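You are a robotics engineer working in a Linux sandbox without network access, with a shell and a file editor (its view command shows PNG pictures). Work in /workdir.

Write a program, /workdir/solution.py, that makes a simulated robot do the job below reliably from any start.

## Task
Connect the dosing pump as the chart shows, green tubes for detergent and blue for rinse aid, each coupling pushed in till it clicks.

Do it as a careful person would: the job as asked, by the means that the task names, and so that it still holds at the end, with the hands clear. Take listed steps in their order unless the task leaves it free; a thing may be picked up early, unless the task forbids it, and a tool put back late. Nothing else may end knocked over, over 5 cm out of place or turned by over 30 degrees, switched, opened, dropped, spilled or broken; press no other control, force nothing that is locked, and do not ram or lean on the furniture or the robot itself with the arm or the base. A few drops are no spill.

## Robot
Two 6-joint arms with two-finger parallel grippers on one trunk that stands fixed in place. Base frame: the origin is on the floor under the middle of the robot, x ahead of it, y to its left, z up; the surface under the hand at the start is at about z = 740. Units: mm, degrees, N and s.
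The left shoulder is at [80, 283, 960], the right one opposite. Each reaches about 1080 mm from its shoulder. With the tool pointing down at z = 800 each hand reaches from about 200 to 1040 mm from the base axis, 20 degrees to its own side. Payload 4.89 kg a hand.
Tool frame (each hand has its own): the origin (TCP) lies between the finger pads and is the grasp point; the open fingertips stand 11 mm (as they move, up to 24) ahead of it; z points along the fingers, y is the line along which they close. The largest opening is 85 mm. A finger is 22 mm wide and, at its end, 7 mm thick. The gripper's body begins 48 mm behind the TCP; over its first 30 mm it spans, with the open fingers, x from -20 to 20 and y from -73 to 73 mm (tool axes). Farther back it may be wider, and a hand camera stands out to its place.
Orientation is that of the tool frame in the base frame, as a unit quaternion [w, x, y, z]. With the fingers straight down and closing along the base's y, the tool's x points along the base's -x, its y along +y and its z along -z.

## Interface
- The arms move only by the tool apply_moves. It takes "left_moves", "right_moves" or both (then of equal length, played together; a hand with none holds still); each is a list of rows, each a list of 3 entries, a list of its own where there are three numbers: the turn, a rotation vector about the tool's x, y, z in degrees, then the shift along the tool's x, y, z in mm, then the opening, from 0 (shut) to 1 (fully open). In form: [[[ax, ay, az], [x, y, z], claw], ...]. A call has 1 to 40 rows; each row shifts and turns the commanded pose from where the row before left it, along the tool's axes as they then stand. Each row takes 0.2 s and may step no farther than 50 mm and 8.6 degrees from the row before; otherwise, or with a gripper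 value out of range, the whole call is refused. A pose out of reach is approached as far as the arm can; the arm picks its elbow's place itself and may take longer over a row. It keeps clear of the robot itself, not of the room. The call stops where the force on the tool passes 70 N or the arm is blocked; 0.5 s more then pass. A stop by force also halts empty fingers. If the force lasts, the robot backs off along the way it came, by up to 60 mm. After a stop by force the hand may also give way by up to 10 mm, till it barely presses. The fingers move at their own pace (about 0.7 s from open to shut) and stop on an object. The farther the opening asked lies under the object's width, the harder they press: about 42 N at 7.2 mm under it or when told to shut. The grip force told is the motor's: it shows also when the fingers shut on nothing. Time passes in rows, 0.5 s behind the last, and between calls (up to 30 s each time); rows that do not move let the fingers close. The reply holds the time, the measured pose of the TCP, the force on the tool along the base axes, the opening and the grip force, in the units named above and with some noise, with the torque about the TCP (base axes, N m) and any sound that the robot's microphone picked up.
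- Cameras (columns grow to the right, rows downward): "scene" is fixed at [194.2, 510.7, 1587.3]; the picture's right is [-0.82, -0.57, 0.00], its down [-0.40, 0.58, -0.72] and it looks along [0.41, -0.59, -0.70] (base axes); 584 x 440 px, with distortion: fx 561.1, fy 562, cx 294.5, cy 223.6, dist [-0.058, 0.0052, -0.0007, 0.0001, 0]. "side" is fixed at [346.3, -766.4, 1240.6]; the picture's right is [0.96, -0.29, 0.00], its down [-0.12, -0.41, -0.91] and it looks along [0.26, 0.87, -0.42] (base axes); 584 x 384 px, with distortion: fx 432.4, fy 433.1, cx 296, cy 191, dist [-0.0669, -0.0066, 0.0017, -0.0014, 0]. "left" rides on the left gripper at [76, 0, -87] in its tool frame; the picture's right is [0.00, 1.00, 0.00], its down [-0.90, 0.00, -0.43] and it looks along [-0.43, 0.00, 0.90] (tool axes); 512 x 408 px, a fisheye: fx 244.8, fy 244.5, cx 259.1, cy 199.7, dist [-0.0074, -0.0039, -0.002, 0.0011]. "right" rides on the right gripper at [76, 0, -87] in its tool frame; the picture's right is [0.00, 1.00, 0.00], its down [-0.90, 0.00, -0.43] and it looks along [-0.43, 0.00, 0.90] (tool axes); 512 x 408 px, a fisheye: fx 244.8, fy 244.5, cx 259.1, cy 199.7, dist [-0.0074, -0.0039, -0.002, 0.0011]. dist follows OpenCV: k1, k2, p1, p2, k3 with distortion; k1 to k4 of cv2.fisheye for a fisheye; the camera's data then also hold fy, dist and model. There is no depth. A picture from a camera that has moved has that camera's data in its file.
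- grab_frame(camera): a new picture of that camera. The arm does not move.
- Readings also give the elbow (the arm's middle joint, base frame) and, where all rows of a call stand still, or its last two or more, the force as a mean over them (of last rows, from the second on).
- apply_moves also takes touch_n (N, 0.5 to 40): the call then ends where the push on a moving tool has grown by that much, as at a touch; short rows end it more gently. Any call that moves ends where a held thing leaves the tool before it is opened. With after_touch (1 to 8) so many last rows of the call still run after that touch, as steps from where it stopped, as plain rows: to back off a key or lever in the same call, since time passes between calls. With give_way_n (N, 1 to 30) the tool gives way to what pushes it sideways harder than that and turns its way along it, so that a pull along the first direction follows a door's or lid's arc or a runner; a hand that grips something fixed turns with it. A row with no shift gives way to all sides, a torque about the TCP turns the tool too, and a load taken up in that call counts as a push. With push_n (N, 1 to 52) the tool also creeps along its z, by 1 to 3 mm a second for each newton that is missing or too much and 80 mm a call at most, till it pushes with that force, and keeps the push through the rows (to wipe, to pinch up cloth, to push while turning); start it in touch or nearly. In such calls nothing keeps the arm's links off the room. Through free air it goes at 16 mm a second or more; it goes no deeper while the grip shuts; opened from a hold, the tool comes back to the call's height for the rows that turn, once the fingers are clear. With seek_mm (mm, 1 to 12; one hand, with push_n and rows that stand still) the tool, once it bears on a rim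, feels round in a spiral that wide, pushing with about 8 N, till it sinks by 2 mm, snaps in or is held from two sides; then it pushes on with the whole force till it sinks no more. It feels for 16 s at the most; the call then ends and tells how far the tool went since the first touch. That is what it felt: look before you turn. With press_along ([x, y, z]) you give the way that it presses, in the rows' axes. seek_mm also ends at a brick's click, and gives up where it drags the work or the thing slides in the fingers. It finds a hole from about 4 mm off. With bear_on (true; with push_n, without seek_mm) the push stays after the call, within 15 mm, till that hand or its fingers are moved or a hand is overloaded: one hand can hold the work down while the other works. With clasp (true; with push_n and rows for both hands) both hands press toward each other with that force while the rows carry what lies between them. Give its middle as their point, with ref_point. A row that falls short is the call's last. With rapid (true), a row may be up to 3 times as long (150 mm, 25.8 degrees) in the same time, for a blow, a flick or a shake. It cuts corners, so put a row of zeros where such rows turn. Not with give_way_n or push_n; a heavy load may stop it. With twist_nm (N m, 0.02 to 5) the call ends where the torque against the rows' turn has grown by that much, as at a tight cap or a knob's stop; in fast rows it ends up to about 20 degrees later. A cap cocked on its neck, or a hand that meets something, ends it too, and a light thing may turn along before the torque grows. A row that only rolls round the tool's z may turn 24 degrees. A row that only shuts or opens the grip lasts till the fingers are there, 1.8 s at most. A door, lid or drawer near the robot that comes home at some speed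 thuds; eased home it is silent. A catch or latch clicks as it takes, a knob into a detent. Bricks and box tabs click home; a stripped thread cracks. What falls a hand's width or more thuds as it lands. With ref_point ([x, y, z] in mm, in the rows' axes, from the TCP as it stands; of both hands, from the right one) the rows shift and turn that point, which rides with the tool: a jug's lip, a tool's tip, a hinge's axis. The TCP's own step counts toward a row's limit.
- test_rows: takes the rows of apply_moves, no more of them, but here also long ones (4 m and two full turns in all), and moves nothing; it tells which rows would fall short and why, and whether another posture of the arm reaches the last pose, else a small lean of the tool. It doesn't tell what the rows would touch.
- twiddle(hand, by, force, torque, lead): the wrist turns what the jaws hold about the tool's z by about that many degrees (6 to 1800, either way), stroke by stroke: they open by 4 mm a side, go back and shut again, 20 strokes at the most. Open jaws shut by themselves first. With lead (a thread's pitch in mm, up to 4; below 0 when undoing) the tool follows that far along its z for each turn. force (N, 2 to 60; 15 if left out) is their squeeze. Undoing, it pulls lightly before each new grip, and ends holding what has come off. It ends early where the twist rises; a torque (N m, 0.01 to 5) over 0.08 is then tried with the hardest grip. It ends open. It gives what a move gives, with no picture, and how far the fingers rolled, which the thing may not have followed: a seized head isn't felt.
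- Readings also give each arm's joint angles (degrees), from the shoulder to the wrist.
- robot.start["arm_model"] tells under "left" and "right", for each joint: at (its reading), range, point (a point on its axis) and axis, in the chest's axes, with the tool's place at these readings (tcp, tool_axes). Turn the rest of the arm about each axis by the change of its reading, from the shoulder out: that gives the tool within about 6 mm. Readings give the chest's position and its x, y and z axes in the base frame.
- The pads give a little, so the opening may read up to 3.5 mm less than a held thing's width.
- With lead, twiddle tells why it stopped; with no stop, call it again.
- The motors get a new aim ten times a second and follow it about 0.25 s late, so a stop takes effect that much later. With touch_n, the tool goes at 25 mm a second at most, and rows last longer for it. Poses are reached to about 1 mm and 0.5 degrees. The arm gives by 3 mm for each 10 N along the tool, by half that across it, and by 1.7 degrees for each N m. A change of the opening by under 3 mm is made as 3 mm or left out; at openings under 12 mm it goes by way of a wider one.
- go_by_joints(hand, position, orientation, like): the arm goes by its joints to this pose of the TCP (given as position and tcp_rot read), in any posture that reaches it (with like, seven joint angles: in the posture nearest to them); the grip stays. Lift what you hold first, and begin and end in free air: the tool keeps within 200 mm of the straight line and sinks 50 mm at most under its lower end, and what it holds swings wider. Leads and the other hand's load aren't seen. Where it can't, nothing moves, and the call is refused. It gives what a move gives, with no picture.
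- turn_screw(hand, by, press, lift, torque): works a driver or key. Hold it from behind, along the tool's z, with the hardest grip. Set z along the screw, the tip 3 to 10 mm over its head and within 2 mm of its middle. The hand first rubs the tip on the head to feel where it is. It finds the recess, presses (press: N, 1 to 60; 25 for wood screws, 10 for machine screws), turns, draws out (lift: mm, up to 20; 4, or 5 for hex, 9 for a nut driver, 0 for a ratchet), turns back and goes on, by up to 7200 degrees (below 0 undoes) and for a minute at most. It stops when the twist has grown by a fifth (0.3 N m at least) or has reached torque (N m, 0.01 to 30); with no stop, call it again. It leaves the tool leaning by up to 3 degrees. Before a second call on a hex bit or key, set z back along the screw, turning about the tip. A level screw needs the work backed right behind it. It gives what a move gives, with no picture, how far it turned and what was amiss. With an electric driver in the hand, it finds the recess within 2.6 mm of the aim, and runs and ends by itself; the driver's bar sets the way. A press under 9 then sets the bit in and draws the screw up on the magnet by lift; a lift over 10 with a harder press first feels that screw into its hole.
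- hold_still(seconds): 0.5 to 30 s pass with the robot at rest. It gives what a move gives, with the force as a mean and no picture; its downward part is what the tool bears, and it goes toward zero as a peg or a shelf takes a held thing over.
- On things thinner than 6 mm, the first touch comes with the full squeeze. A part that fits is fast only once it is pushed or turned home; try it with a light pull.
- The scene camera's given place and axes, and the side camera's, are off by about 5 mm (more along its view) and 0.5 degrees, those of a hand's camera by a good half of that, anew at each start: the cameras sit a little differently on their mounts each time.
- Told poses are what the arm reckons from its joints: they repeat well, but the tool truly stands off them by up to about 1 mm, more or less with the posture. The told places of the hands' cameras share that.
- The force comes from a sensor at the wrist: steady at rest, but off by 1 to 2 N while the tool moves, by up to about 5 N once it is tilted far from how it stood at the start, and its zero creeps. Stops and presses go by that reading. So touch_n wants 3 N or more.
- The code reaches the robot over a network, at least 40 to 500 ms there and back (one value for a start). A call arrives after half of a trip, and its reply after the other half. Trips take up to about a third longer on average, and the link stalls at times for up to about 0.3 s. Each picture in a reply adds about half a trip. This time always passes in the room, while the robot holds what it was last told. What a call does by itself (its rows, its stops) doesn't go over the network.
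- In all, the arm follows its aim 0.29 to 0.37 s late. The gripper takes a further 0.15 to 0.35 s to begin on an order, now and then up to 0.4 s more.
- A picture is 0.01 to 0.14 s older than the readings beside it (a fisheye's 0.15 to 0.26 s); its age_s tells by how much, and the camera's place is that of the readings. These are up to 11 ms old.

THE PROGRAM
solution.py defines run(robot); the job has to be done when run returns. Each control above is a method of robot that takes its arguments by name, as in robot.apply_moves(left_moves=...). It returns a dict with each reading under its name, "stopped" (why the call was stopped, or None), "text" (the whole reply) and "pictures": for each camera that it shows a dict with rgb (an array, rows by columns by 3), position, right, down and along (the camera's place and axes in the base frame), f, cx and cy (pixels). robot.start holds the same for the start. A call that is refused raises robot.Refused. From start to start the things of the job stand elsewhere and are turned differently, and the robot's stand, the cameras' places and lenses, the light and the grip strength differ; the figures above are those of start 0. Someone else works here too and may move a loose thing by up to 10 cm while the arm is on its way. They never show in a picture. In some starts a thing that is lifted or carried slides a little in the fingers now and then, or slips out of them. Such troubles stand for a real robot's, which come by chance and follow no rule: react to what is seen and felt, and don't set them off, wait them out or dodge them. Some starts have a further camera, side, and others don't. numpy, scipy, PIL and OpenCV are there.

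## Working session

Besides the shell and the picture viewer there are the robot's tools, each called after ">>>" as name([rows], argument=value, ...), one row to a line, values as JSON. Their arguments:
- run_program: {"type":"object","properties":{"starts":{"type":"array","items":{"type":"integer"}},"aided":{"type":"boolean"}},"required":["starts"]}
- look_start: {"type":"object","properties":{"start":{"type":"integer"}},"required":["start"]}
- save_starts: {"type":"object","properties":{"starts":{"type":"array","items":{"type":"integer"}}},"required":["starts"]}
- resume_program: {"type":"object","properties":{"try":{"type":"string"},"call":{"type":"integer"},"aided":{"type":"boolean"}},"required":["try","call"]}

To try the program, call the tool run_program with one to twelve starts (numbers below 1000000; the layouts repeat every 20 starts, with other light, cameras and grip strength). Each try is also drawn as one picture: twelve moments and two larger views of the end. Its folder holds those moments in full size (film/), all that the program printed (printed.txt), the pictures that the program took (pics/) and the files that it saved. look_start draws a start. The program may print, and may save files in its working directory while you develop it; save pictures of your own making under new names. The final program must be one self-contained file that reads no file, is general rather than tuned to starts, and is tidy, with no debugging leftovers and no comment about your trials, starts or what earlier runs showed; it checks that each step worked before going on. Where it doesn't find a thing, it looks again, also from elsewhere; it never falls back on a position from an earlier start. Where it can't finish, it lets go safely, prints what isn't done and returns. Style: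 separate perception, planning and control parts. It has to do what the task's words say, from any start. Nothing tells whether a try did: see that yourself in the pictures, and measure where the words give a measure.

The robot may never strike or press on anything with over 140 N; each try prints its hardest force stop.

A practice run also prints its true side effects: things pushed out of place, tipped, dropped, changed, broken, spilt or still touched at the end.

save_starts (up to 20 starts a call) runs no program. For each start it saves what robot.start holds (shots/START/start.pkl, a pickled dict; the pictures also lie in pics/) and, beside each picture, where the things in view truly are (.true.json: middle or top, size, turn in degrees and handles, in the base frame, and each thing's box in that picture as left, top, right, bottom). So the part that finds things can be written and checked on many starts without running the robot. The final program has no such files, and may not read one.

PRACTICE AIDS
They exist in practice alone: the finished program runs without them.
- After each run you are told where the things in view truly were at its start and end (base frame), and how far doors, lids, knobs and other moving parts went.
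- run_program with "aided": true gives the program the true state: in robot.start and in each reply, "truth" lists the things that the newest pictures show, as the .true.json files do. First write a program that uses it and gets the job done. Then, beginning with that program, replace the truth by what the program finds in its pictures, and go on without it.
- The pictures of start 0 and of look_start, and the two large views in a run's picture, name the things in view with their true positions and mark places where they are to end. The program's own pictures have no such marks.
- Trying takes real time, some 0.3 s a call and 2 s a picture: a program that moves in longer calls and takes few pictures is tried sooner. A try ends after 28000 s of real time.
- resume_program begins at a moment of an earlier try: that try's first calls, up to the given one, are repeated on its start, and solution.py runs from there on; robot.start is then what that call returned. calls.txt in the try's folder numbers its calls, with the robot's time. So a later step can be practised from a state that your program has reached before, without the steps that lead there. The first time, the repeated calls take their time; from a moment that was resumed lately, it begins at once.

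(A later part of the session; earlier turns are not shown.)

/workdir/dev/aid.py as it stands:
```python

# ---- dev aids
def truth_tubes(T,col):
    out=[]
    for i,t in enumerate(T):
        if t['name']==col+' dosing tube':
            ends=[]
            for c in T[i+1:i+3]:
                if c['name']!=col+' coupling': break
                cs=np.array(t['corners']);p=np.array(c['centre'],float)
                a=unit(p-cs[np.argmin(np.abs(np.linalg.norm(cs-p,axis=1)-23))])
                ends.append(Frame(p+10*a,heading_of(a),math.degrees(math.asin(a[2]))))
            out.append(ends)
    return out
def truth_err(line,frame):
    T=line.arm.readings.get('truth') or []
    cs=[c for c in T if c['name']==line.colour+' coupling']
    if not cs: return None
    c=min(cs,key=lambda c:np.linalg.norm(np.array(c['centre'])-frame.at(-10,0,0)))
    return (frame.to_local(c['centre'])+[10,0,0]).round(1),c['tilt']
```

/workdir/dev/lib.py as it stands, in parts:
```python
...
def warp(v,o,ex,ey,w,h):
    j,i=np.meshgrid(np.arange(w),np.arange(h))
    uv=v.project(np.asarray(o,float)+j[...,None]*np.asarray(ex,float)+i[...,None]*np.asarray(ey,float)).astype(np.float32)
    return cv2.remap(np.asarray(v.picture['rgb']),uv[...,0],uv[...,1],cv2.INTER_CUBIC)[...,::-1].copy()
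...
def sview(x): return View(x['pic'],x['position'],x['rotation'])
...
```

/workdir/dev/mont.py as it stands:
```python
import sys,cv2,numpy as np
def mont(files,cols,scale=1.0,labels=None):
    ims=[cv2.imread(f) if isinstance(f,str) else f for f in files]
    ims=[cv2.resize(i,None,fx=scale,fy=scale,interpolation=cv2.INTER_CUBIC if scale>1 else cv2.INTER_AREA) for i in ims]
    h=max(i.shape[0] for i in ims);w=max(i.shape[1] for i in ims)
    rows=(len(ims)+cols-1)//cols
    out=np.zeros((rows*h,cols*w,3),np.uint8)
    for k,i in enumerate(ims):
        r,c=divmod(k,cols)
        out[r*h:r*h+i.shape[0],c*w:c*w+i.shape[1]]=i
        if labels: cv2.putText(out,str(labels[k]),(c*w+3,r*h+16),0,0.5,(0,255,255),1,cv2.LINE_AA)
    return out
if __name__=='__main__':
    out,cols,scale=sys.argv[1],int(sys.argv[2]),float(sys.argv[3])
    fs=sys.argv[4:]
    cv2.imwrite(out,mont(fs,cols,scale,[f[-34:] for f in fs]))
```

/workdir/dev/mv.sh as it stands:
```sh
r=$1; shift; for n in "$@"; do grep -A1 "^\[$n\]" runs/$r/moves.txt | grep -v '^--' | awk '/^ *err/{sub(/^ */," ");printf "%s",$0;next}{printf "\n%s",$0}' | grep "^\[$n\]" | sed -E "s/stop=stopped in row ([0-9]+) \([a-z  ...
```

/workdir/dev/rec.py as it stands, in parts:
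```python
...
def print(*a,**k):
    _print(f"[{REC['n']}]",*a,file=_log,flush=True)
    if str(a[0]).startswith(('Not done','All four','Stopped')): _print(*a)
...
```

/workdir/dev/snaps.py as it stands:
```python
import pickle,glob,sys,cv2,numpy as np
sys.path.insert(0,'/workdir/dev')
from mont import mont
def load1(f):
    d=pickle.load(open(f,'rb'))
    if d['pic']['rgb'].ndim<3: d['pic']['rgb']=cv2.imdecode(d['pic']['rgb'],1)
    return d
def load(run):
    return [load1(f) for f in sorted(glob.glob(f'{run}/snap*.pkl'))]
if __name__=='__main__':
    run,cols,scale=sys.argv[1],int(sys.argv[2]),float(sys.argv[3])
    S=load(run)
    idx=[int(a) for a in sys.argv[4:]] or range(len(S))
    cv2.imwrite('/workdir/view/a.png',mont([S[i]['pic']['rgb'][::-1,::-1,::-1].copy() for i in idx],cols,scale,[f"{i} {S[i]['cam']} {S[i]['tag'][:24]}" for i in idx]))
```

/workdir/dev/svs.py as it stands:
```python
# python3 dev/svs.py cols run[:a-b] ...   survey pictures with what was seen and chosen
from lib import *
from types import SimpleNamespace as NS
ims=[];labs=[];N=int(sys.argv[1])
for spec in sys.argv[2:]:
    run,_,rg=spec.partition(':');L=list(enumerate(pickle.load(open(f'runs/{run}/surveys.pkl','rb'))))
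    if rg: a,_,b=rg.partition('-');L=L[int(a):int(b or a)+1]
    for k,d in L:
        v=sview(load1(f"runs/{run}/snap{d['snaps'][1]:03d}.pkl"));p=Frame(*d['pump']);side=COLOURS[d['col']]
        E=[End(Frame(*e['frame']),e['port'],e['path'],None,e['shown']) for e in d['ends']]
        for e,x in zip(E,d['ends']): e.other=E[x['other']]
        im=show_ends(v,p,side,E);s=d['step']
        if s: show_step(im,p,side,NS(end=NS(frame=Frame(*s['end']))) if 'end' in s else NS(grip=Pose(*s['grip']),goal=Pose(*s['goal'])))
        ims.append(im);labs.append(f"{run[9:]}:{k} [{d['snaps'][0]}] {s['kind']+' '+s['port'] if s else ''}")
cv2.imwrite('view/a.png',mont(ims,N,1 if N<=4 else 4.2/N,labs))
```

```bash
cd /workdir; cat src/p7_job.py; cat dev/rec.py
```

```text
# ----------------------------------------------------------------------------
# The job
# ----------------------------------------------------------------------------

STANDOFF = 42.0
CARRY_Z = TABLE_Z + 105.0
HANG_HEIGHT = 410.0
GUARD_N, ENTRY_N, HOLD_N = 6.0, 10.0, 35.0
MAX_STEPS = 24

# The pushes on a coupling, each with the pitch to which it is rocked and the force.
ROCKING = ((1, 25), (0, 25), (3.5, 27), (-3.5, 27), (7, 27), (-7, 27), (0, 32), (4, 32), (-4, 32))

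# Camera places before the pump for a survey: ahead, toward the colour's side, and the tool's tilt.
SURVEYS = (((-80, 200, -14), (-200, 90, 4), (-265, 290, 12)),
           ((-90, 110, -14), (-270, 170, 6), (-170, 330, 0)),
           ((-190, -90, 0), (-100, 130, -12), (-290, 200, 0), (-190, 430, 0)))


class Bench:
    """What both arms know: where the pump, the boxes and the tubes are."""

    def __init__(self, robot):
        readings = dict(robot.start)
        self.arms = {"green": Arm(robot, "left", readings), "blue": Arm(robot, "right", readings)}
        self.pump, self.boxes = None, {}
        self.tubes = {colour: points_of([]) for colour in COLOURS}

    def find_row(self):
        """Looks down with both hands, from other places too if need be, for the pump and boxes."""
        for x, spread, tilt in ((545, 170, 20), (460, 210, 22), (620, 150, 24), (520, 260, 10)):
            for colour, arm in self.arms.items():
                arm.travel(Pose(np.array([x, COLOURS[colour] * spread, TABLE_Z + 360]), 0, tilt), 0)
            views = [arm.look() for arm in self.arms.values()]
            self.pump = spot_pump(views)
            if self.pump and all([self.find_box(colour, views) for colour in COLOURS]):
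                return
        raise Setback("the pump and its boxes were not found")

    def find_box(self, colour, views):
        beside = self.pump.shifted(-30, COLOURS[colour] * 330, 0)
        guesses = [(self.boxes[colour], (8, 8, 0, 5, 0))] if colour in self.boxes else []
        for guess, spread in guesses + [(beside, (40, 40, 0, 20, 0)), (beside, (70, 70, 0, 35, 0))]:
            box = spot_box(views, colour, guess, spread)
            if box:
                self.boxes[colour] = box
                for arm in self.arms.values():
                    arm.planner.obstacles = obstacles(self.pump, self.boxes.values())
                return True
        return False

    def park(self, colour):
        arm = self.arms[colour]
        arm.opening = FULL_OPENING
        arm.travel(Pose(self.pump.at(-190, COLOURS[colour] * 410, 320), self.pump.heading), CLEAR_Z)

    @contextlib.contextmanager
    def box_held(self, colour):
        """Meanwhile the other hand presses this colour's box on the bench, if it can get there."""
        arm, box = self.arms[colour], self.boxes[colour]
        helper = next(other for other in self.arms.values() if other is not arm)
        taken = arm.planner.room_taken(arm.joints, [arm.pose, Pose.holding(box)], arm.width)
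        parked = helper.pose
        way = way_onto_box(helper.planner, helper.joints, parked, box, COLOURS[colour], taken)
        if way is None:
            yield
            return
        helper.grip(0)
        try:
            with contextlib.suppress(Setback):
                helper.go(*way)
                if helper.follow([way[-1].moved(-(HOVER + 10) * UP)], touch_n=4):
                    helper.push(-UP, HOLD_N, bear_on=True)
            yield
        finally:
            helper.follow([*way[::-1], parked])


class Line:
    """Connects the two tubes of one colour with the arm on their side."""

    def __init__(self, bench, colour):
        self.bench, self.colour, self.side = bench, colour, COLOURS[colour]
        self.arm = bench.arms[colour]
        self.pump, self.ports = bench.pump, {}
        self.latched, self.made, self.failures = set(), [], []
        self.chooser, self.sag = None, 0.0

    # Looking

    def view_from(self, x, y, height, tilt):
        """A picture from this place before the pump (y toward this line's side), or from near it."""
        arm = self.arm
        arm.opening = FULL_OPENING
        for ahead, rise in ((0, 0), (-40, 40), (40, 20), (-100, 100), (90, 40)):
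            eye = self.pump.at(x + ahead, self.side * y, height + rise - PORT_HEIGHT)
            pose = Pose.looking_from(eye, self.pump.heading, tilt)
            crossing = min(CLEAR_Z, max(pose.position[2], arm.pose.position[2]))
            if (arm.planner.clearance(pose, FULL_OPENING) > 20
                    and arm.planner.route(arm.joints, arm.pose, pose, FULL_OPENING, crossing)):
                self.approach(pose, crossing)
                return arm.look()
        raise Setback("there is no room to look")

    def calibrate(self):
        """Finds the camera's true place from the fingertips, seen against the bare bench."""
        pictures = []
        for x, y in ((-250, 330), (-240, 250), (-270, 170), (-230, 90), (-260, 0)):
            pictures.append(self.view_from(x, y, 320, -12).picture)
            brightest = dict(pictures[0], rgb=np.max([picture["rgb"] for picture in pictures], 0))
            offset, seen = camera_offset(brightest, CAMERA_PLACE, CAMERA_AXES)
            if len(pictures) > 1 and seen > 0.2:
                self.arm.camera_place = CAMERA_PLACE + offset
                return

    def measure_ports(self):
        """Measures the pump's and the injector's ports, and reads which is IN and which OUT."""
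        for back, aside in ((0, 0), (-25, -20), (-10, 25)):
            views = [self.view_from(x + back, y + aside, height, 28)
                     for x, y, height in ((-230, 0, 185), (-200, 58, 145), (-200, 190, 145))]
            pump = measure(views, pump_outlines, self.pump, (7, 6, 3, 2, 0))
            guess = pump and pump.shifted(0, self.side * INJECTOR_SPACING / 2, 0)
            injector = pump and measure(views, injector_outlines, guess, (2, 5, 0, 0, 0))
            if injector:
                ports = [pump.shifted(0, y, 0) for y in pump_port_places(self.colour)]
                ports.sort(key=lambda port: reads_out(views[:2], port))
                self.pump, self.ports = pump, {"IN": ports[0], "OUT": ports[1], "injector": injector}
                for frame in (pump, *self.ports.values()):
                    frame.origin[2] = TABLE_Z + PORT_HEIGHT
                return
        raise Setback("the ports were not seen clearly")

    def find_box(self, views):
        if not self.bench.find_box(self.colour, views):
            raise Setback("the box was not found")
        self.ports["box"] = self.bench.boxes[self.colour]

    def survey(self, places):
        """Looks at the bench and works out how this colour's tubes lie."""
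        arm, bench = self.arm, self.bench
        views = [self.view_from(x, y, 320, tilt) for x, y, tilt in places]
        self.find_box(views)
        sight = Sight(views, self.pump, bench.boxes.values())
        ends = see_ends(sight, self.colour, self.ports)
        bench.tubes[self.colour] = points_of(ends)
        foreign = np.vstack([points for colour, points in bench.tubes.items() if colour != self.colour])
        self.chooser = Chooser(arm.planner, arm.joints, arm.pose, sight, ends, foreign, self.failures)
        self.latched &= set(self.chooser.seated)
        self.made = self.chooser.connected(self.latched)

    # Moving

    def approach(self, goal, height):
        """Travels to a pose; under the boxes' tops it feels its way, as they may have been moved."""
        poses = self.arm.route(goal, height)
        free = len(poses)
        while free and poses[free - 1].position[2] < CLEAR_Z - 1:
            free -= 1
        self.arm.go(*poses[:free])
        self.arm.go(*poses[free:], touch_n=GUARD_N)

    def carry(self, goal, *heights):
        """Travels with a coupling, gently enough to pull no other one out."""
        self.arm.go(*self.arm.route(goal, *heights), touch_n=GUARD_N)
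        self.check_hold()

    def check_hold(self):
        if not 12.5 < self.arm.width < 17.5:
            raise Setback("the coupling is not in the fingers")

    def pick(self, end):
        """Takes a coupling by its barrel, after two nearer looks."""
        arm, views, coupling = self.arm, [], replace(end.frame, pitch=0)
        arm.opening = PICK_OPENING
        for height, crossing, spread in ((130, CLEAR_Z, (6, 6, 0, 8, 0)), (35, 0, (3, 2, 3, 4, 4))):
            self.approach(Pose.holding(coupling).moved(height * UP), crossing)
            views.append(arm.look())
            coupling = measure_coupling(views, self.colour, coupling, spread)
            if coupling is None:
                raise Setback("the coupling is no longer where it was")
        if end.port:
            coupling = Frame(coupling.origin, end.frame.heading)
        elif coupling.origin[2] < LYING_Z + 2 and -2.5 < coupling.pitch < 5.5:
            lying = Frame(np.append(coupling.origin[:2], LYING_Z), coupling.heading)
            coupling = measure_coupling(views, self.colour, lying, (3, 2, 0, 3, 0)) or lying
        goal = Pose.holding(coupling)
        if not end.port and arm.planner.clearance(goal, PICK_OPENING) < 1:
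            raise Setback("there is no room for the hand")
        arm.go(goal.moved(18 * UP))
        arm.settle(goal.moved(18 * UP))
        arm.follow([goal], touch_n=4)
        if arm.pose.position[2] > goal.position[2] + 3.5:
            raise Setback("something lies under the fingers")
        arm.grip(0)
        self.check_hold()
        self.sag = arm.pose.coupling.origin[2] - coupling.origin[2]

    def bring_tube(self, name, curl):
        """Lifts a loose tube clear of the others and lays it down before a port, in a loop
        that leaves its other end lying free."""
        def over(x, y, height):
            return Pose.holding(self.ports[name].shifted(x, y, height - PORT_HEIGHT))

        back = -90 - self.pump.to_local(self.ports[name].origin)[0]
        hanging = over(back, 130 * curl, HANG_HEIGHT)
        self.carry(hanging, hanging.position[2], CLEAR_Z)
        if name == "box":
            self.find_box([self.arm.look()])
        way = [over(back, 130 * curl, 300), over(-STANDOFF, 0, 100)]
        arm = self.arm
        if arm.planner.joints_after(arm.joints, [arm.pose, *way], arm.width, 3) is None:
            raise Setback("there is no room to lay the tube down")
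        arm.go(*way, touch_n=GUARD_N)

    def stand_before(self, name):
        """Stands the held coupling before a port, following a box that has been moved."""
        for _ in range(2):
            port = self.ports[name]
            self.carry(Pose.holding(port.shifted(-STANDOFF, 0, 0)), CARRY_Z)
            if name != "box" or measure_hole(self.arm.look(), port):
                return
            self.carry(Pose.holding(port.shifted(-140, 0, 160)), CARRY_Z)
            self.find_box([self.arm.look()])
        raise Setback("the box's port was not seen")

    def insert(self, name):
        """Puts the held coupling's tip into a port and pushes till it clicks, rocking it if it binds."""
        arm = self.arm
        port = measure_hole(arm.look(), self.ports[name])
        if port is None and name == "box":
            raise Setback("the box's port was not seen")
        port = port or self.ports[name]

        def depth():
            return port.to_local(arm.pose.coupling.origin)[0] + TIP_LENGTH

        before = Pose.holding(port.shifted(-TIP_LENGTH - 6, 0, self.sag))
        arm.go(before, touch_n=GUARD_N)
        arm.settle(before)
        arm.heard = ""
        arm.follow([before.moved((TIP_LENGTH + 4) * port.forward)], step=1.5, touch_n=ENTRY_N)
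        if depth() < 5.5:
            arm.push(port.forward, ENTRY_N + 1, seek_mm=6)
        for pitch, force in ROCKING:
            if "snap" in arm.heard or not 3 < depth() < 80:
                break
            pivot = Frame(arm.pose.coupling.at(TIP_LENGTH / 2, 0, 0), port.heading, pitch)
            arm.push(port.forward, force, Pose.holding(pivot.shifted(-TIP_LENGTH / 2, 0, 0)))
        arm.ease_off(port.forward)
        if "snap" not in arm.heard:
            arm.follow([arm.pose.moved(-STANDOFF * port.forward)], step=5)
            raise Setback("the coupling did not click")

    def let_go(self):
        """Opens the fingers and draws them back or up, whichever way has more room."""
        arm = self.arm
        arm.grip(PICK_OPENING)
        if arm.pose.position[2] < CLEAR_Z:
            ways = [arm.pose.moved(45 * way) for way in (-arm.rotation[:, 2], UP)]
            arm.go(max(ways, key=lambda pose: arm.planner.clearance(pose, PICK_OPENING)), touch_n=2 * GUARD_N)
            arm.travel(arm.pose.at_height(max(CLEAR_Z, arm.pose.position[2])), 0)

    def lay_down(self, end):
        """Lays what the fingers hold on the bench: a coupling at a free place, if there is one."""
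        arm = self.arm
        place = end and self.chooser.place_for(end, arm.pose.coupling)
        try:
            if place:
                self.carry(Pose.holding(place).moved(40 * UP), TABLE_Z + 60)
        finally:
            arm.follow([arm.pose.at_height(TABLE_Z + FINGER_REACH + 2)], touch_n=GUARD_N)

    # Steps

    def plug(self, step):
        self.pick(step.end)
        if not step.end.other.port:
            self.bring_tube(step.port, step.end.curl)
        self.stand_before(step.port)
        with self.bench.box_held(self.colour) if step.port == "box" else contextlib.nullcontext():
            self.insert(step.port)
        self.latched.add(step.port)
        self.let_go()
        print(f"{self.colour}: a coupling clicked into {step.port}")

    def unplug(self, step):
        self.pick(step.end)
        self.latched.discard(step.end.port)
        self.arm.go(self.arm.pose.moved(-STANDOFF * step.end.frame.forward), step=4)
        self.lay_down(step.end)
        self.let_go()

    def shift(self, step):
        arm = self.arm
        arm.opening = PICK_OPENING
        self.approach(step.grip.moved(15 * UP), CLEAR_Z)
        arm.follow([step.grip], touch_n=4)
        arm.grip(2)
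        if not 2.6 < arm.width < 17.5:
            raise Setback("the tube is not in the fingers")
        arm.go(*step.way, touch_n=GUARD_N)
        arm.follow([step.goal.moved(UP)], touch_n=4)
        self.let_go()

    def take(self, step):
        """Carries out a step. If it fails, the hand ends empty and clear, and that grasp is shunned."""
        try:
            {Plug: self.plug, Unplug: self.unplug, Shift: self.shift}[type(step)](step)
        except Setback as setback:
            print(f"{self.colour}: {setback}")
            end = getattr(step, "end", None)
            self.failures.append((Pose.holding(replace(end.frame, pitch=0)) if end else step.grip).position)
            if self.arm.opening < PICK_OPENING and self.arm.width > 2.6:
                with contextlib.suppress(Setback):
                    self.lay_down(end)
            self.let_go()

    def connect(self):
        """Surveys and takes steps till both tubes are connected; tells how many steps it took."""
        steps, idle = 0, 0
        while steps < MAX_STEPS and idle < 2 * len(SURVEYS):
            try:
                if not self.ports:
                    self.calibrate()
                    self.measure_ports()
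                self.survey(SURVEYS[idle % len(SURVEYS)])
                if len(self.made) == len(CONNECTIONS):
                    break
                step = next(self.chooser.steps(self.ports, self.latched), None)
                if step is None:
                    self.failures.clear()
                    raise Setback("no end of a tube is to be reached")
                steps, idle = steps + 1, 0
                self.take(step)
            except Setback as setback:
                print(f"{self.colour}: {setback}")
                idle += 1
                with contextlib.suppress(Setback):
                    self.let_go()
        return steps


def run(robot):
    bench, lines = Bench(robot), []
    try:
        bench.find_row()
        bench.park("green")
        lines = [Line(bench, colour) for colour in ("blue", "green")]
        # Work on one colour may upset the other, so each is looked at again after it.
        for turn, line in enumerate(lines * 3):
            steps = line.connect()
            bench.park(line.colour)
            if turn and not steps:
                break
    except (Setback, robot.Refused) as setback:
        print(f"Stopped: {setback}")
    made = {(line.colour, pair) for line in lines for pair in line.made}
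    missing = [f"{colour} {pair[0]} to {pair[1]}" for colour in COLOURS for pair in CONNECTIONS
               if (colour, pair) not in made]
    print("Not done: " + ", ".join(missing) if missing else "All four tubes are connected.")

# ---- recorder
import pickle,time
REC={'n':0,'truth':None}
_run=run
class _Robot:
    def __init__(s,r): s.r=r; s.start=r.start; s.Refused=r.Refused
    def __getattr__(s,k): return getattr(s.r,k)
_look=Arm.look
def _look2(self):
    v=_look(self)
    import inspect
    tag='/'.join(f.function for f in inspect.stack()[1:4])
    REC['truth']=self.readings.get('truth')
    pic=dict(v.picture,rgb=cv2.imencode('.png',np.asarray(v.picture['rgb']))[1])
    pickle.dump(dict(pic=pic,tag=tag,cam=self.side,position=v.position,rotation=v.rotation,state={k:x for k,x in self.readings.items() if k not in('pictures','arm_model')}),open(f"snap{REC['n']:03d}.pkl",'wb'))
    v.n=REC['n']; REC['n']+=1
    return v
Arm.look=_look2
_play=Arm.play
_mv=open('moves.txt','w')
def _play2(self,rows,**o):
    st=_play(self,rows,**o);p=self.pose
    _print(f"[{REC['n']}] t={self.readings['clock']} {self.side} n={len(rows)} {({k:v for k,v in o.items() if k!='press_along'})} p={p.position.round(1)} h={p.heading:.1f} tilt={p.tilt:.1f} F={self.read('ft_force')} T={self.read('torque')} w={self.width} stop={st} {[l for l in self.readings['text'].splitlines() if 'heard' in l]}",file=_mv,flush=True)
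    return st
Arm.play=_play2
_follow=Arm.follow
def _follow2(self,poses,*a,**o):
    st=_follow(self,poses,*a,**o);_print('      err',(self.pose.position-poses[-1].position).round(1),file=_mv);return st
Arm.follow=_follow2
_print=print
_log=open('log.txt','w')
def print(*a,**k):
    _print(f"[{REC['n']}]",*a,file=_log,flush=True)
    if str(a[0]).startswith(('Not done','All four','Stopped')): _print(*a)
def run(robot):
    t=time.time()
    try: _run(robot)
    except Exception:
        import traceback; print(traceback.format_exc()); _print(traceback.format_exc()[-400:])
    print('real',round(time.time()-t),'cpu',round(time.process_time()))

def _truth_err(arm,colour,frame):
    cs=[c for c in (REC['truth'] or []) if c['name']==colour+' coupling']
    if not cs: return ''
    c=min(cs,key=lambda c:np.linalg.norm(np.array(c['centre'])-frame.at(-10,0,0)))
    return f"err {(frame.to_local(c['centre'])+[10,0,0]).round(1)} tilt {c['tilt']}"
def _fr(f): return (f.origin,f.heading,f.pitch)
_survey=Line.survey
def _survey2(self,places):
    _survey(self,places);c=self.chooser;E=c.ends
    REC['sv']=dict(col=self.colour,snaps=[v.n for v in c.sight.views],pump=_fr(self.pump),ports={k:_fr(v) for k,v in self.ports.items()},boxes=[_fr(b) for b in self.bench.boxes.values()],foreign=c.foreign,latched=set(self.latched),failures=list(self.failures),
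        ends=[dict(frame=_fr(e.frame),port=e.port,path=e.path,shown=e.shown,other=E.index(e.other)) for e in E],step=None)
    REC.setdefault('svs',[]).append(REC['sv']);pickle.dump(REC['svs'],open('surveys.pkl','wb'))
    print('survey',self.colour,'t',self.arm.readings['clock'],'box',self.pump.to_local(self.ports['box'].origin).round()[:2],round(self.ports['box'].heading),[(e.port or (*self.pump.to_local(e.frame.origin).round().astype(int).tolist(),round(wrap(e.frame.heading)),'' if e.shown else 'lost')) for e in E])
Line.survey=_survey2
_take=Line.take
def _take2(self,st):
    if hasattr(st,'end'): d=dict(kind=type(st).__name__,port=getattr(st,'port',''),end=_fr(st.end.frame))
    else: d=dict(kind='Shift',port='',grip=(st.grip.position,st.grip.heading),goal=(st.goal.position,st.goal.heading))
    REC['sv']['step']=d;pickle.dump(REC['svs'],open('surveys.pkl','wb'))
    print('STEP',d['kind'],d['port']);_take(self,st)
Line.take=_take2
_pick=Line.pick
def _pick2(self,end):
    _pick(self,end);print('  picked',self.arm.width,round(self.arm.pose.position[2]-740,1),round(self.arm.pose.tilt,1),_truth_err(self.arm,self.colour,self.arm.pose.coupling))
Line.pick=_pick2
_insert=Line.insert
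def _insert2(self,name,*a):
    port=self.ports[name]
    print('  inhand',self.arm.width,_truth_err(self.arm,self.colour,self.arm.pose.coupling),a)
    REC['rocks']=0
    try: _insert(self,name,*a)
    finally: print('  inserted',port.to_local(self.arm.pose.coupling.origin).round(1),self.arm.heard,'rocks',REC['rocks'])
Line.insert=_insert2
_hole=measure_hole
def measure_hole(view,port):
    h=_hole(view,port);print('  hole',h and port.to_local(h.origin)[1].round(1));return h
_push=Arm.push
def _push2(self,d,f,*r,**o):
    if 'seek_mm' in o: print('  SEEK')
    elif r: REC['rocks']=REC.get('rocks',0)+1
    return _push(self,d,f,*r,**o)
Arm.push=_push2
_wob=way_onto_box
def way_onto_box(*a):
    t=time.process_time();w=_wob(*a)
    print('  HOLD',w and (a[3].to_local(w[-1].position).round().tolist(),w[-1].heading,w[-1].tilt,round(Planner(None,a[5]).clearance(w[-1],0)),len(w)),round(time.process_time()-t,1));return w
```

```bash
cd /workdir; grep -E "survey|STEP|stopped|hole|inserted|picked|inhand" runs/015_start108/log.txt | sed -E 's/\[\(.*//;s/\[.(box|IN).,.*//' | cut -c1-170 | sed -n '20,100p'
```

```text
[30] survey blue t 315.3 box [ -32. -323.] -13 
[30] STEP Plug injector
[32]   picked 15.8 26.6 28.1 
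[32]   inhand 15.5  ()
[33]   hole None
[33]   inserted [ 3.9 -0.6  0.3] heard: snap rocks 1
[36] survey blue t 375.6 box [ -33. -323.] -13 
[44] survey green t 421.6 box [-17. 330.] 0 
[44] STEP Plug box
[46]   picked 15.5 26.6 28.2 
[48]   hole 0.1
[48]   inhand 15.5  ()
[49]   hole -0.1
[49]   inserted [2.9 1.1 0.2] heard: snap rocks 1
[52] survey green t 538.2 box [-15. 331.] -1 
[52] STEP Shift 
[55] survey green t 580.1 box [-16. 329.] 0 
[55] STEP Shift 
[58] survey green t 624.0 box [-16. 330.] -1 
[58] STEP Shift 
[61] survey green t 664.3 box [-16. 330.] -1 
[61] STEP Shift 
[64] survey green t 708.6 box [-16. 330.] 0 
[64] STEP Shift 
[67] survey green t 753.2 box [-15. 330.] 0 
[67] STEP Plug IN
[69]   picked 15.5 26.7 28.1 
[69]   inhand 15.5  ()
[70]   hole 0.3
[70]   inserted [3.3 0.8 0.8] heard: snap rocks 1
[73] survey green t 814.2 box [-16. 330.] -1 
[73] STEP Plug injector
[75]   picked 15.5 26.4 28.0 
[75] green: the left arm was stopped: stopped in row 4 (left hand): the force on the tool changed by as much as was asked; the commanded pose now lies on the row's line, 
[75] green: the left arm was stopped: stopped in row 1 (left hand): the force on the tool changed by as much as was asked; the commanded pose now lies on the row's line, 
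[78] survey green t 875.7 box [-76. 357.] -9 
[78] STEP Plug injector
[80]   picked 15.5 26.9 27.7 
[80]   inhand 15.5  ()
[81]   hole 0.5
[81]   inserted [0.6 0.8 0.3] heard: snap rocks 1
[84] survey green t 970.2 box [-76. 357.] -9 
[84] STEP Plug OUT
[85] green: the left arm was stopped: stopped in row 4 (left hand): the force on the tool changed by as much as was asked; the commanded pose now lies on the row's line, 
[88] survey green t 1001.8 box [-77. 357.] -9 
[88] STEP Shift 
[91] survey green t 1042.0 box [-76. 356.] -8 
[91] STEP Shift 
[94] survey green t 1084.4 box [-77. 357.] -9 
[94] STEP Plug OUT
[96]   picked 15.8 31.7 14.7 
[96]   inhand 15.8  ()
[97]   hole 0.4
[97]   inserted [-0.5  0.6  0.1] heard: snap rocks 1
[100] survey green t 1151.4 box [-77. 356.] -9 
[103] survey blue t 1167.6 box [ -33. -324.] -13 
```

View /workdir/runs/015_start108/film.png

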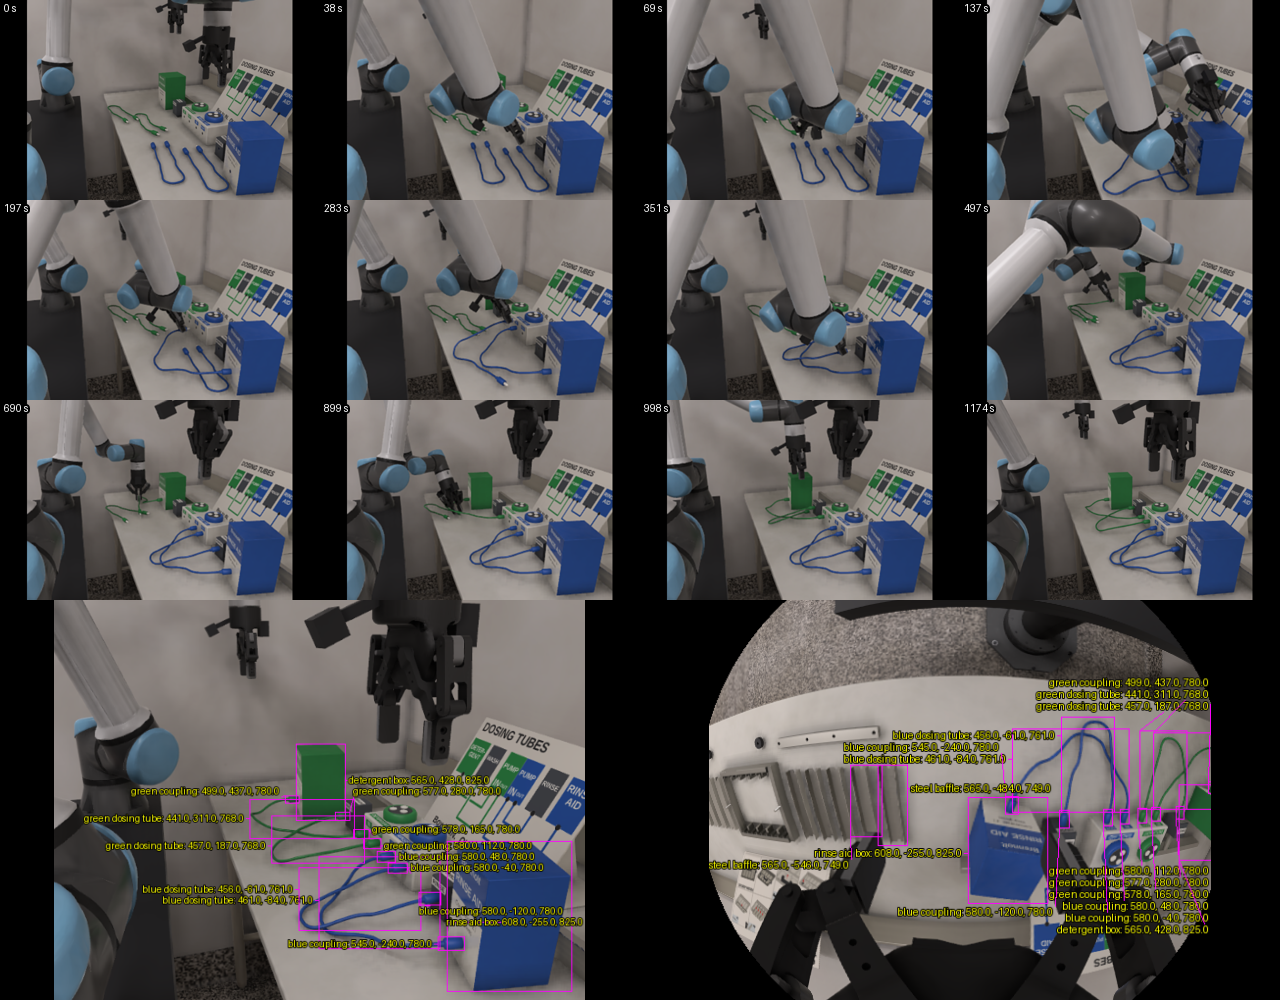

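```bash
cd /workdir; sh dev/mv.sh 015_start108 73 74 75 76; echo; sh dev/mv.sh 015_start108 80 81; python3 dev/svs.py 4 015_start108:5-16
```

```text
[73] t=821.9 left n=8 {} p=[459. 345.4 955.6] h=-52.1 tilt=28.2 F=[ 0.4 0. -1.1] w=30.0 err [ 0.3 -0.7 0.6]
[73] t=825.2 left n=2 {touch_n: 6.0} p=[458.9 346.4 895.8] h=-52.0 tilt=28.0 F=[-0.3 -0.9 -0.7] w=30.0 err [ 0.2 0.3 -0.3]
[74] t=831.6 left n=4 {touch_n: 6.0} p=[459.2 347.6 801.4] h=-50.6 tilt=27.9 F=[ 0.2 -0.1 -0.5] w=30.0 err [-0.8 0.1 0.3]
[75] t=834.5 left n=1 {} p=[459.3 347.7 783.3] h=-49.2 tilt=28.1 F=[ 1.1 0.5 -0.6] w=30.0 err [-0.7 0.3 -0.8]
[75] t=835.5 left n=1 {} p=[460.4 347.3 784.6] h=-49.2 tilt=28.0 F=[ 0.2 -0.9 -0.8] w=30.0 err [ 0.7 -0.2 0.8]
[75] t=837.2 left n=1 {touch_n: 4} p=[459.6 347.6 765.9] h=-49.2 tilt=28.0 F=[-0.1 -0.4 -0.9] w=30.0 err [-0.4 0.2 -0.2]
[75] t=838.7 left n=1 {} p=[459.7 347.5 766.4] h=-49.2 tilt=28.0 F=[-0.7 -1.2 2.5] w=15.5 
[75] t=846.0 left n=16 {touch_n: 6.0} p=[460.5 346.9 916. ] h=-49.2 tilt=28.0 F=[ 1.5 -0.7 -4.2] w=15.5 STOP 4 the force on the tool changed by a[] err [ -13.2 198.7 -252.1]
[75] t=853.5 left n=5 {touch_n: 6.0} p=[465.9 453.3 811.1] h=-39.6 tilt=28.1 F=[ 0.4 -4.1 -1.4] w=15.5 STOP 5 the force on the tool changed by a[] err [-0.8 -4.8 5. ]
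[75] t=856.0 left n=2 {touch_n: 6.0} p=[467.2 452.2 777.2] h=-40.0 tilt=28.2 F=[ 4. -5.7 1.1] w=15.5 STOP 2 the force on the tool changed by a[] err [ 1.3 -1.1 11.2]
[75] t=857.9 left n=1 {} p=[467.2 451.8 777.2] h=-40.0 tilt=28.4 F=[-0.1 -1.7 -1.5] w=30.7 
[75] t=861.0 left n=1 {touch_n: 12.0} p=[452.1 463.2 814.4] h=-39.4 tilt=28.3 F=[ 4.8 -7. -1.7] w=30.7 STOP 1 the force on the tool changed by a[] err [ 1.4 -2.3 -2.4]
[75] t=862.0 left n=1 {} p=[452.3 464. 814.3] h=-39.5 tilt=28.3 F=[ 5.8 -8.2 -1.7] w=30.4 
[75] t=864.4 left n=2 {touch_n: 12.0} p=[442.2 468. 839.1] h=-38.7 tilt=29.2 F=[ 4.2 -7.1 -2.5] w=30.7 STOP 2 the force on the tool changed by a[] err [ 6.4 -9.5 -14.8]
[75] t=867.6 left n=11 {} p=[547.2 189.1 955.6] h=-0.1 tilt=-14.0 F=[-0.6 -0.6 1.4] w=85.1 [heard: thud] err [-3.5 0.1 -1.9]
[75] t=868.7 left n=1 {} p=[552. 189.6 957.8] h=0.5 tilt=-14.3 F=[-0.8 0.2 0.3] w=85.1 err [1.3 0.6 0.3]
[76] t=872.2 left n=5 {} p=[401.6 247.6 981.3] h=0.5 tilt=6.5 F=[-0.7 0.2 0.8] w=85.1 err [-0.5 -0.1 -0.4]

[80] t=896.1 left n=1 {} p=[422.8 355.6 783.5] h=-58.2 tilt=28.1 F=[ 0.1 -1.1 -1. ] w=29.7 err [ 0.4 -0.1 -0.6]
[80] t=897.2 left n=1 {} p=[422.9 355.8 783.7] h=-58.1 tilt=28.1 F=[-0.1 -0.8 -1.3] w=29.7 err [ 0.3 0.2 -0.1]
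[80] t=898.8 left n=1 {touch_n: 4} p=[422.1 356. 766.9] h=-58.7 tilt=27.7 F=[ 0.2 -0.5 -0.7] w=29.7 err [-0.3 0.3 0.8]
[80] t=900.3 left n=1 {} p=[422.1 356. 766.9] h=-58.7 tilt=27.7 F=[-0.2 -0.6 -0.8] w=15.5 
[80] t=925.7 left n=17 {touch_n: 6.0} p=[ 473.8 149.3 1168.2] h=0.5 tilt=28.0 F=[ 0.1 1.1 -0.5] w=15.5 err [0.1 1.1 0.1]
[80] t=940.8 left n=9 {touch_n: 6.0} p=[521.1 279.7 858.2] h=0.6 tilt=28.1 F=[ 0. 0.3 -0.2] w=15.5 err [-0.5 1. 0.1]
[80] t=944.3 left n=4 {touch_n: 6.0} p=[521.8 278.8 798.2] h=0.5 tilt=27.9 F=[ 0.2 0.4 -0.1] w=15.5 err [0.2 0.1 0.1]
[81] t=947.6 left n=1 {touch_n: 6.0} p=[543.7 278.8 798.5] h=0.4 tilt=27.9 F=[ 0.2 0.5 -0.3] w=15.5 err [ 0.1 -0.5 -0.3]
[81] t=950.8 left n=12 {touch_n: 10.0} p=[558.5 279.6 798.6] h=0.8 tilt=27.7 F=[-7.9 3. 0.5] w=15.5 err [-3.1 0.1 -0.2]
[81] t=953.1 left n=7 {push_n: 25} p=[564.3 279.8 798.4] h=0.6 tilt=28.2 F=[-23.9 3.2 4.2] w=15.5 [heard: snap]
[81] t=954.1 left n=1 {} p=[564. 279.8 798.1] h=0.7 tilt=28.7 F=[-2.7 3.9 0.2] w=15.5 
[81] t=956.0 left n=1 {} p=[564. 279.8 798.1] h=0.7 tilt=28.7 F=[ 0. 0.2 -0.1] w=30.4 
[81] t=958.9 left n=1 {touch_n: 12.0} p=[542.2 279. 837.2] h=0.4 tilt=29.3 F=[ 0.8 0.5 -0.2] w=30.4 err [-0.2 -0.7 -0.4]
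[81] t=960.6 left n=4 {} p=[541.8 279.2 954.8] h=0.3 tilt=29.3 F=[ 0.3 0.5 -0.4] w=30.4 err [-0.4 0.2 -0.2]
[81] t=963.0 left n=7 {} p=[560.2 279.6 958. ] h=0.6 tilt=-14.0 F=[-0.1 -0.8 0.6] w=85.1 err [0.3 0.5 0.5]
```

View /workdir/view/a.png

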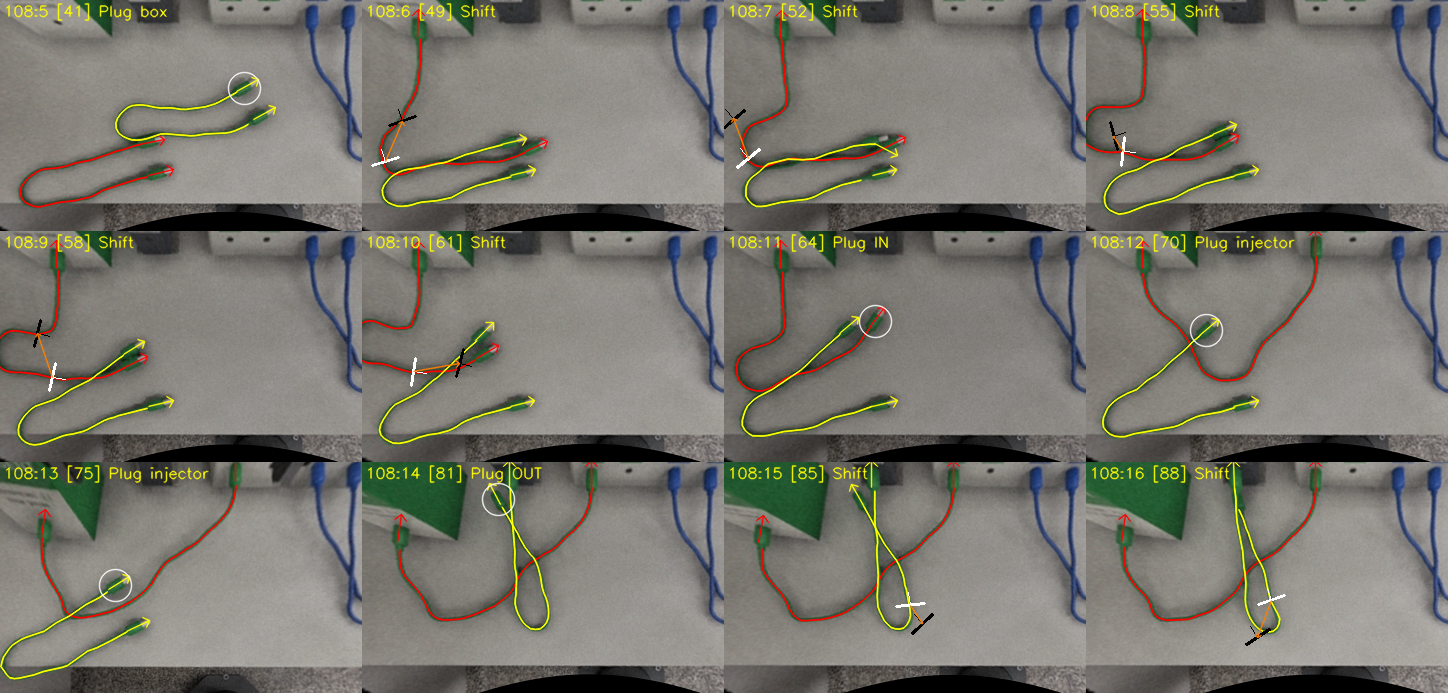

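```bash
cd /workdir; cat dev/lib.py | head -60; ls dev; python3 - <<'E'
import pickle
d=pickle.load(open('runs/014_start32/snap060.pkl','rb'))
for t in d['state']['truth']: print(t)
E
```

```text
import sys,glob,pickle,json,time
sys.path.insert(0,'/workdir/dev')
from mont import mont
from snaps import load
for _f in sorted(glob.glob('/workdir/src/p*.py')): exec(compile(open(_f).read(),_f,'exec'))
def quat_R(q): return Rotation.from_quat([q[1],q[2],q[3],q[0]]).as_matrix()
def camR(pic):
    u,_,vt=np.linalg.svd(np.column_stack([pic['right'],pic['down'],pic['along']]).astype(float));return u@vt
MR=np.array([[0,-.9027,-.4303],[1,0,0],[0,-.4303,.9027]]);MP=np.array([76.,0,-86.7])
def calib(S,h):
    P=[x['pic'] for x in S if x['cam']==h and x['state'][h+'_gripper_width']>84]
    pic=dict(P[0],rgb=np.max([p['rgb'] for p in P],0))
    return camera_offset(pic,MP,MR)
def mkview(x,off):
    h=x['cam'];R=camR(x['pic']);Rt=R@MR.T
    return View(x['pic'],np.array(x['state'][h+'_position'])+Rt@(MP+off),R)
def warp(v,o,ex,ey,w,h):
    j,i=np.meshgrid(np.arange(w),np.arange(h))
    uv=v.project(np.asarray(o,float)+j[...,None]*np.asarray(ex,float)+i[...,None]*np.asarray(ey,float)).astype(np.float32)
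    return cv2.remap(np.asarray(v.picture['rgb']),uv[...,0],uv[...,1],cv2.INTER_CUBIC)[...,::-1].copy()
def draw(v,outl,frame,im=None,k=2,col=(0,0,255)):
    if im is None: im=cv2.resize(np.asarray(v.picture['rgb'])[...,::-1],None,fx=k,fy=k,interpolation=cv2.INTER_CUBIC)
    for o in outl:
        for p in (v.project(frame.to_base(o.points))+.5)*k-.5: cv2.circle(im,tuple((p*16).round().astype(int).tolist()),10,col,-1,cv2.LINE_AA,4)
    return im
def sview(x): return View(x['pic'],x['position'],x['rotation'])
def spose(x): h=x['cam'];return Pose.of(np.array(x['state'][h+'_position'],float),quat_R(x['state'][h+'_tcp_rot']))
def usual(pose): return Frame(pose.position+GRASP_REACH*pose.rotation[:,2],pose.heading,pose.tilt-GRASP_TILT).shifted(GRASP_BEHIND_FRONT,0,0)
exec(open('/workdir/dev/aid.py').read())
def crop(v,im,p,k,w,h):
    u=v.project(p).round().astype(int);im=cv2.copyMakeBorder(im,h*k,h*k,w*k,w*k,0)
    return im[u[1]*k:(u[1]+2*h)*k,u[0]*k:(u[0]+2*w)*k][::-1,::-1].copy()
import re,os
from snaps import load1
def pump_of(S):
    for x in S:
        if 'measure_ports' in x['tag']:
            side=1 if x['cam']=='left' else -1
            return Frame(x['position']+[230,0,0],0)
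def surveys(run):
    S=load(run);p=pump_of(S);p.origin[2]=780;p.origin[:2]=np.round((p.origin[:2]-[40,30])/50)*50+[40,30];out=[]
    for i,x in enumerate(S[:-1]):
        if 'survey' in x['tag'] and 'survey' in S[i+1]['tag'] and abs(x['position'][1]-p.origin[1])<150: out.append((i,x,S[i+1]))
    return p,out
def ortho(v,p,side,k=1.6,z=745):
    y0=450 if side>0 else 130
    o=p.at(40,y0,0);o[2]=z
    return warp(v,o,[0,-k,0],[-k,0,0],int(580/k),int(370/k))

def dataset(path='/workdir/dev/ds.pkl'):
    D=pickle.load(open(path,'rb'))
    for d in D:
        d['pump']=Frame(*d['pump']);d['ports']={k:Frame(*v) for k,v in d['ports'].items()}
        d['truth']=[[Frame(*f) for f in t] for t in d['truth']]
    return D
def dviews(d): return [sview(load1(f"/workdir/{d['run']}/snap{i:03d}.pkl")) for i in d['snaps']]
def show_ends(v,pump,side,ends,k=1.6):
    im=ortho(v,pump,side,k);y0=450 if side>0 else 130
    def px(P):
        P=np.atleast_2d(P);Q=v.position+(P-v.position)*((745-v.position[2])/(P[:,2]-v.position[2]))[:,None]
aid.py
aid2.py
base.py
build.sh
cal.pkl
cam.py
cpl.py
ds.pkl
e1.py
e2.py
e3.py
e4.py
e5.py
e6.py
e7.py
e8.py
exp_ins.py
geo.py
ins.py
insd.py
insd2.py
lay.py
lg.sh
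lib.py
mkds.py
mont.py
mv.sh
old_job.py
rec.py
snaps.py
sum.sh
sv.py
svs.py
t1.py
t10.py
t11.py
t12.py
t13.py
t14.py
t15.py
t16.py
t2.py
t3.py
t4.py
t5.py
t6.py
t7.py
t8.py
t9.py
{'name': 'green dosing tube', 'centre': [510.0, 226.0, 763.0], 'corners': [[444.0, 255.0, 748.0], [446.0, 198.0, 746.0], [607.0, 115.0, 780.0], [595.0, 348.0, 780.0]], 'top_z': 780.0}
{'name': 'green coupling', 'centre': [630.0, 115.0, 780.0], 'size': [16.0, 16.0, 48.0], 'yaw': -8.0, 'tilt': 90, 'foot_top_z': [772.0, 788.0]}
{'name': 'green coupling', 'centre': [618.0, 354.0, 780.0], 'size': [16.0, 16.0, 48.0], 'yaw': 158.0, 'tilt': 89, 'foot_top_z': [772.0, 788.0]}
{'name': 'green dosing tube', 'centre': [518.0, 344.0, 744.0], 'corners': [[457.0, 253.0, 748.0], [547.0, 231.0, 748.0], [549.0, 432.0, 743.0], [519.0, 435.0, 743.0]], 'top_z': 748.0}
{'name': 'green coupling', 'centre': [452.0, 230.0, 748.0], 'size': [16.0, 16.0, 48.0], 'yaw': -157.0, 'tilt': 90, 'foot_top_z': [740.0, 756.0]}
{'name': 'green coupling', 'centre': [548.0, 208.0, 748.0], 'size': [16.0, 16.0, 48.0], 'yaw': -26.0, 'tilt': 90, 'foot_top_z': [740.0, 756.0]}
{'name': 'blue dosing tube', 'centre': [506.0, -113.0, 762.0], 'corners': [[432.0, -86.0, 746.0], [430.0, -143.0, 747.0], [607.0, -170.0, 780.0], [607.0, -54.0, 779.0]], 'top_z': 780.0}
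{'name': 'blue coupling', 'centre': [630.0, -54.0, 780.0], 'size': [16.0, 16.0, 48.0], 'yaw': 106.0, 'tilt': 91, 'foot_top_z': [771.0, 788.0]}
{'name': 'blue coupling', 'centre': [630.0, -170.0, 780.0], 'size': [16.0, 16.0, 48.0], 'yaw': 149.0, 'tilt': 91, 'foot_top_z': [772.0, 788.0]}
{'name': 'blue dosing tube', 'centre': [504.0, -129.0, 761.0], 'corners': [[499.0, -235.0, 766.0], [564.0, -275.0, 780.0], [607.0, -3.0, 780.0], [460.0, -85.0, 746.0]], 'top_z': 780.0}
{'name': 'blue coupling', 'centre': [630.0, -2.0, 780.0], 'size': [16.0, 16.0, 48.0], 'yaw': 123.0, 'tilt': 91, 'foot_top_z': [771.0, 788.0]}
{'name': 'blue coupling', 'centre': [587.0, -277.0, 780.0], 'size': [16.0, 16.0, 48.0], 'yaw': -158.0, 'tilt': 90, 'foot_top_z': [772.0, 788.0]}
{'name': 'detergent box', 'centre': [681.0, 369.0, 825.0], 'size': [110.0, 109.0, 170.0], 'yaw': -77.0, 'tilt': 0, 'foot_top_z': [740.0, 910.0]}
{'name': 'rinse aid box', 'centre': [651.0, -283.0, 825.0], 'size': [110.0, 109.0, 170.0], 'yaw': -95.0, 'tilt': 0, 'foot_top_z': [740.0, 910.0]}
{'name': 'tube chart', 'centre': [875.0, 125.0, 873.0], 'size': [420.0, 193.0, 265.0], 'yaw': -88.0, 'tilt': 0, 'foot_top_z': [740.0, 1005.0]}
{'name': 'steel baffle', 'centre': [615.0, -534.0, 749.0], 'size': [36.0, 190.0, 18.0], 'yaw': -90.0, 'tilt': 0, 'foot_top_z': [740.0, 758.0]}
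```

```bash
cd /workdir; cat > dev/depth.py <<'E'
# final x of the couplings that sit in the fixed ports, over all surveys of aided runs
from lib import *
import collections
for run in sorted(glob.glob('runs/01[234]_*')):
    hist=collections.defaultdict(list)
    for f in sorted(glob.glob(run+'/snap*.pkl')):
        d=pickle.load(open(f,'rb'))
        if 'survey' not in d['tag']: continue
        for t in d['state'].get('truth') or []:
            if t['name'].endswith('coupling') and abs(t['centre'][2]-780)<1.5 and t['centre'][0]%50 in (25,26,27,28,29,30,31): hist[int(round(t['centre'][1]/4))*4].append(int(t['centre'][0]))
    print(run[5:],{k:sorted(set(v)) for k,v in hist.items()})
E
cd dev; cd ..; PYTHONPATH=dev python3 dev/depth.py | cut -c1-220
```

```text
Traceback (most recent call last):
  File "/workdir/dev/depth.py", line 2, in <module>
    from lib import *
  File "/workdir/dev/lib.py", line 3, in <module>
    from mont import mont
  File "/workdir/dev/mont.py", line 1, in <module>
    import sys,cv2,numpy as np
ModuleNotFoundError: No module named 'cv2'
```

```bash
cd /workdir; cat > dev/z1.py <<'E'
from lib import *
run='runs/015_start108'
ims=[];labs=[]
for n in (70,75,81,85,88,91,97,98,99):
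    x=load1(f'{run}/snap{n:03d}.pkl');v=sview(x)
    if x['cam']!='left': continue
    ims.append(warp(v,[610,310,780],[0,-.35,0],[-.35,0,0],640,200));labs.append(f"{n} {x['tag'][:20]}")
cv2.imwrite('view/a.png',mont(ims,2,1,labs))
E
PYTHONPATH=dev python3 dev/z1.py
```

```text
Traceback (most recent call last):
  File "/workdir/dev/z1.py", line 1, in <module>
    from lib import *
  File "/workdir/dev/lib.py", line 3, in <module>
    from mont import mont
  File "/workdir/dev/mont.py", line 1, in <module>
    import sys,cv2,numpy as np
ModuleNotFoundError: No module named 'cv2'
```

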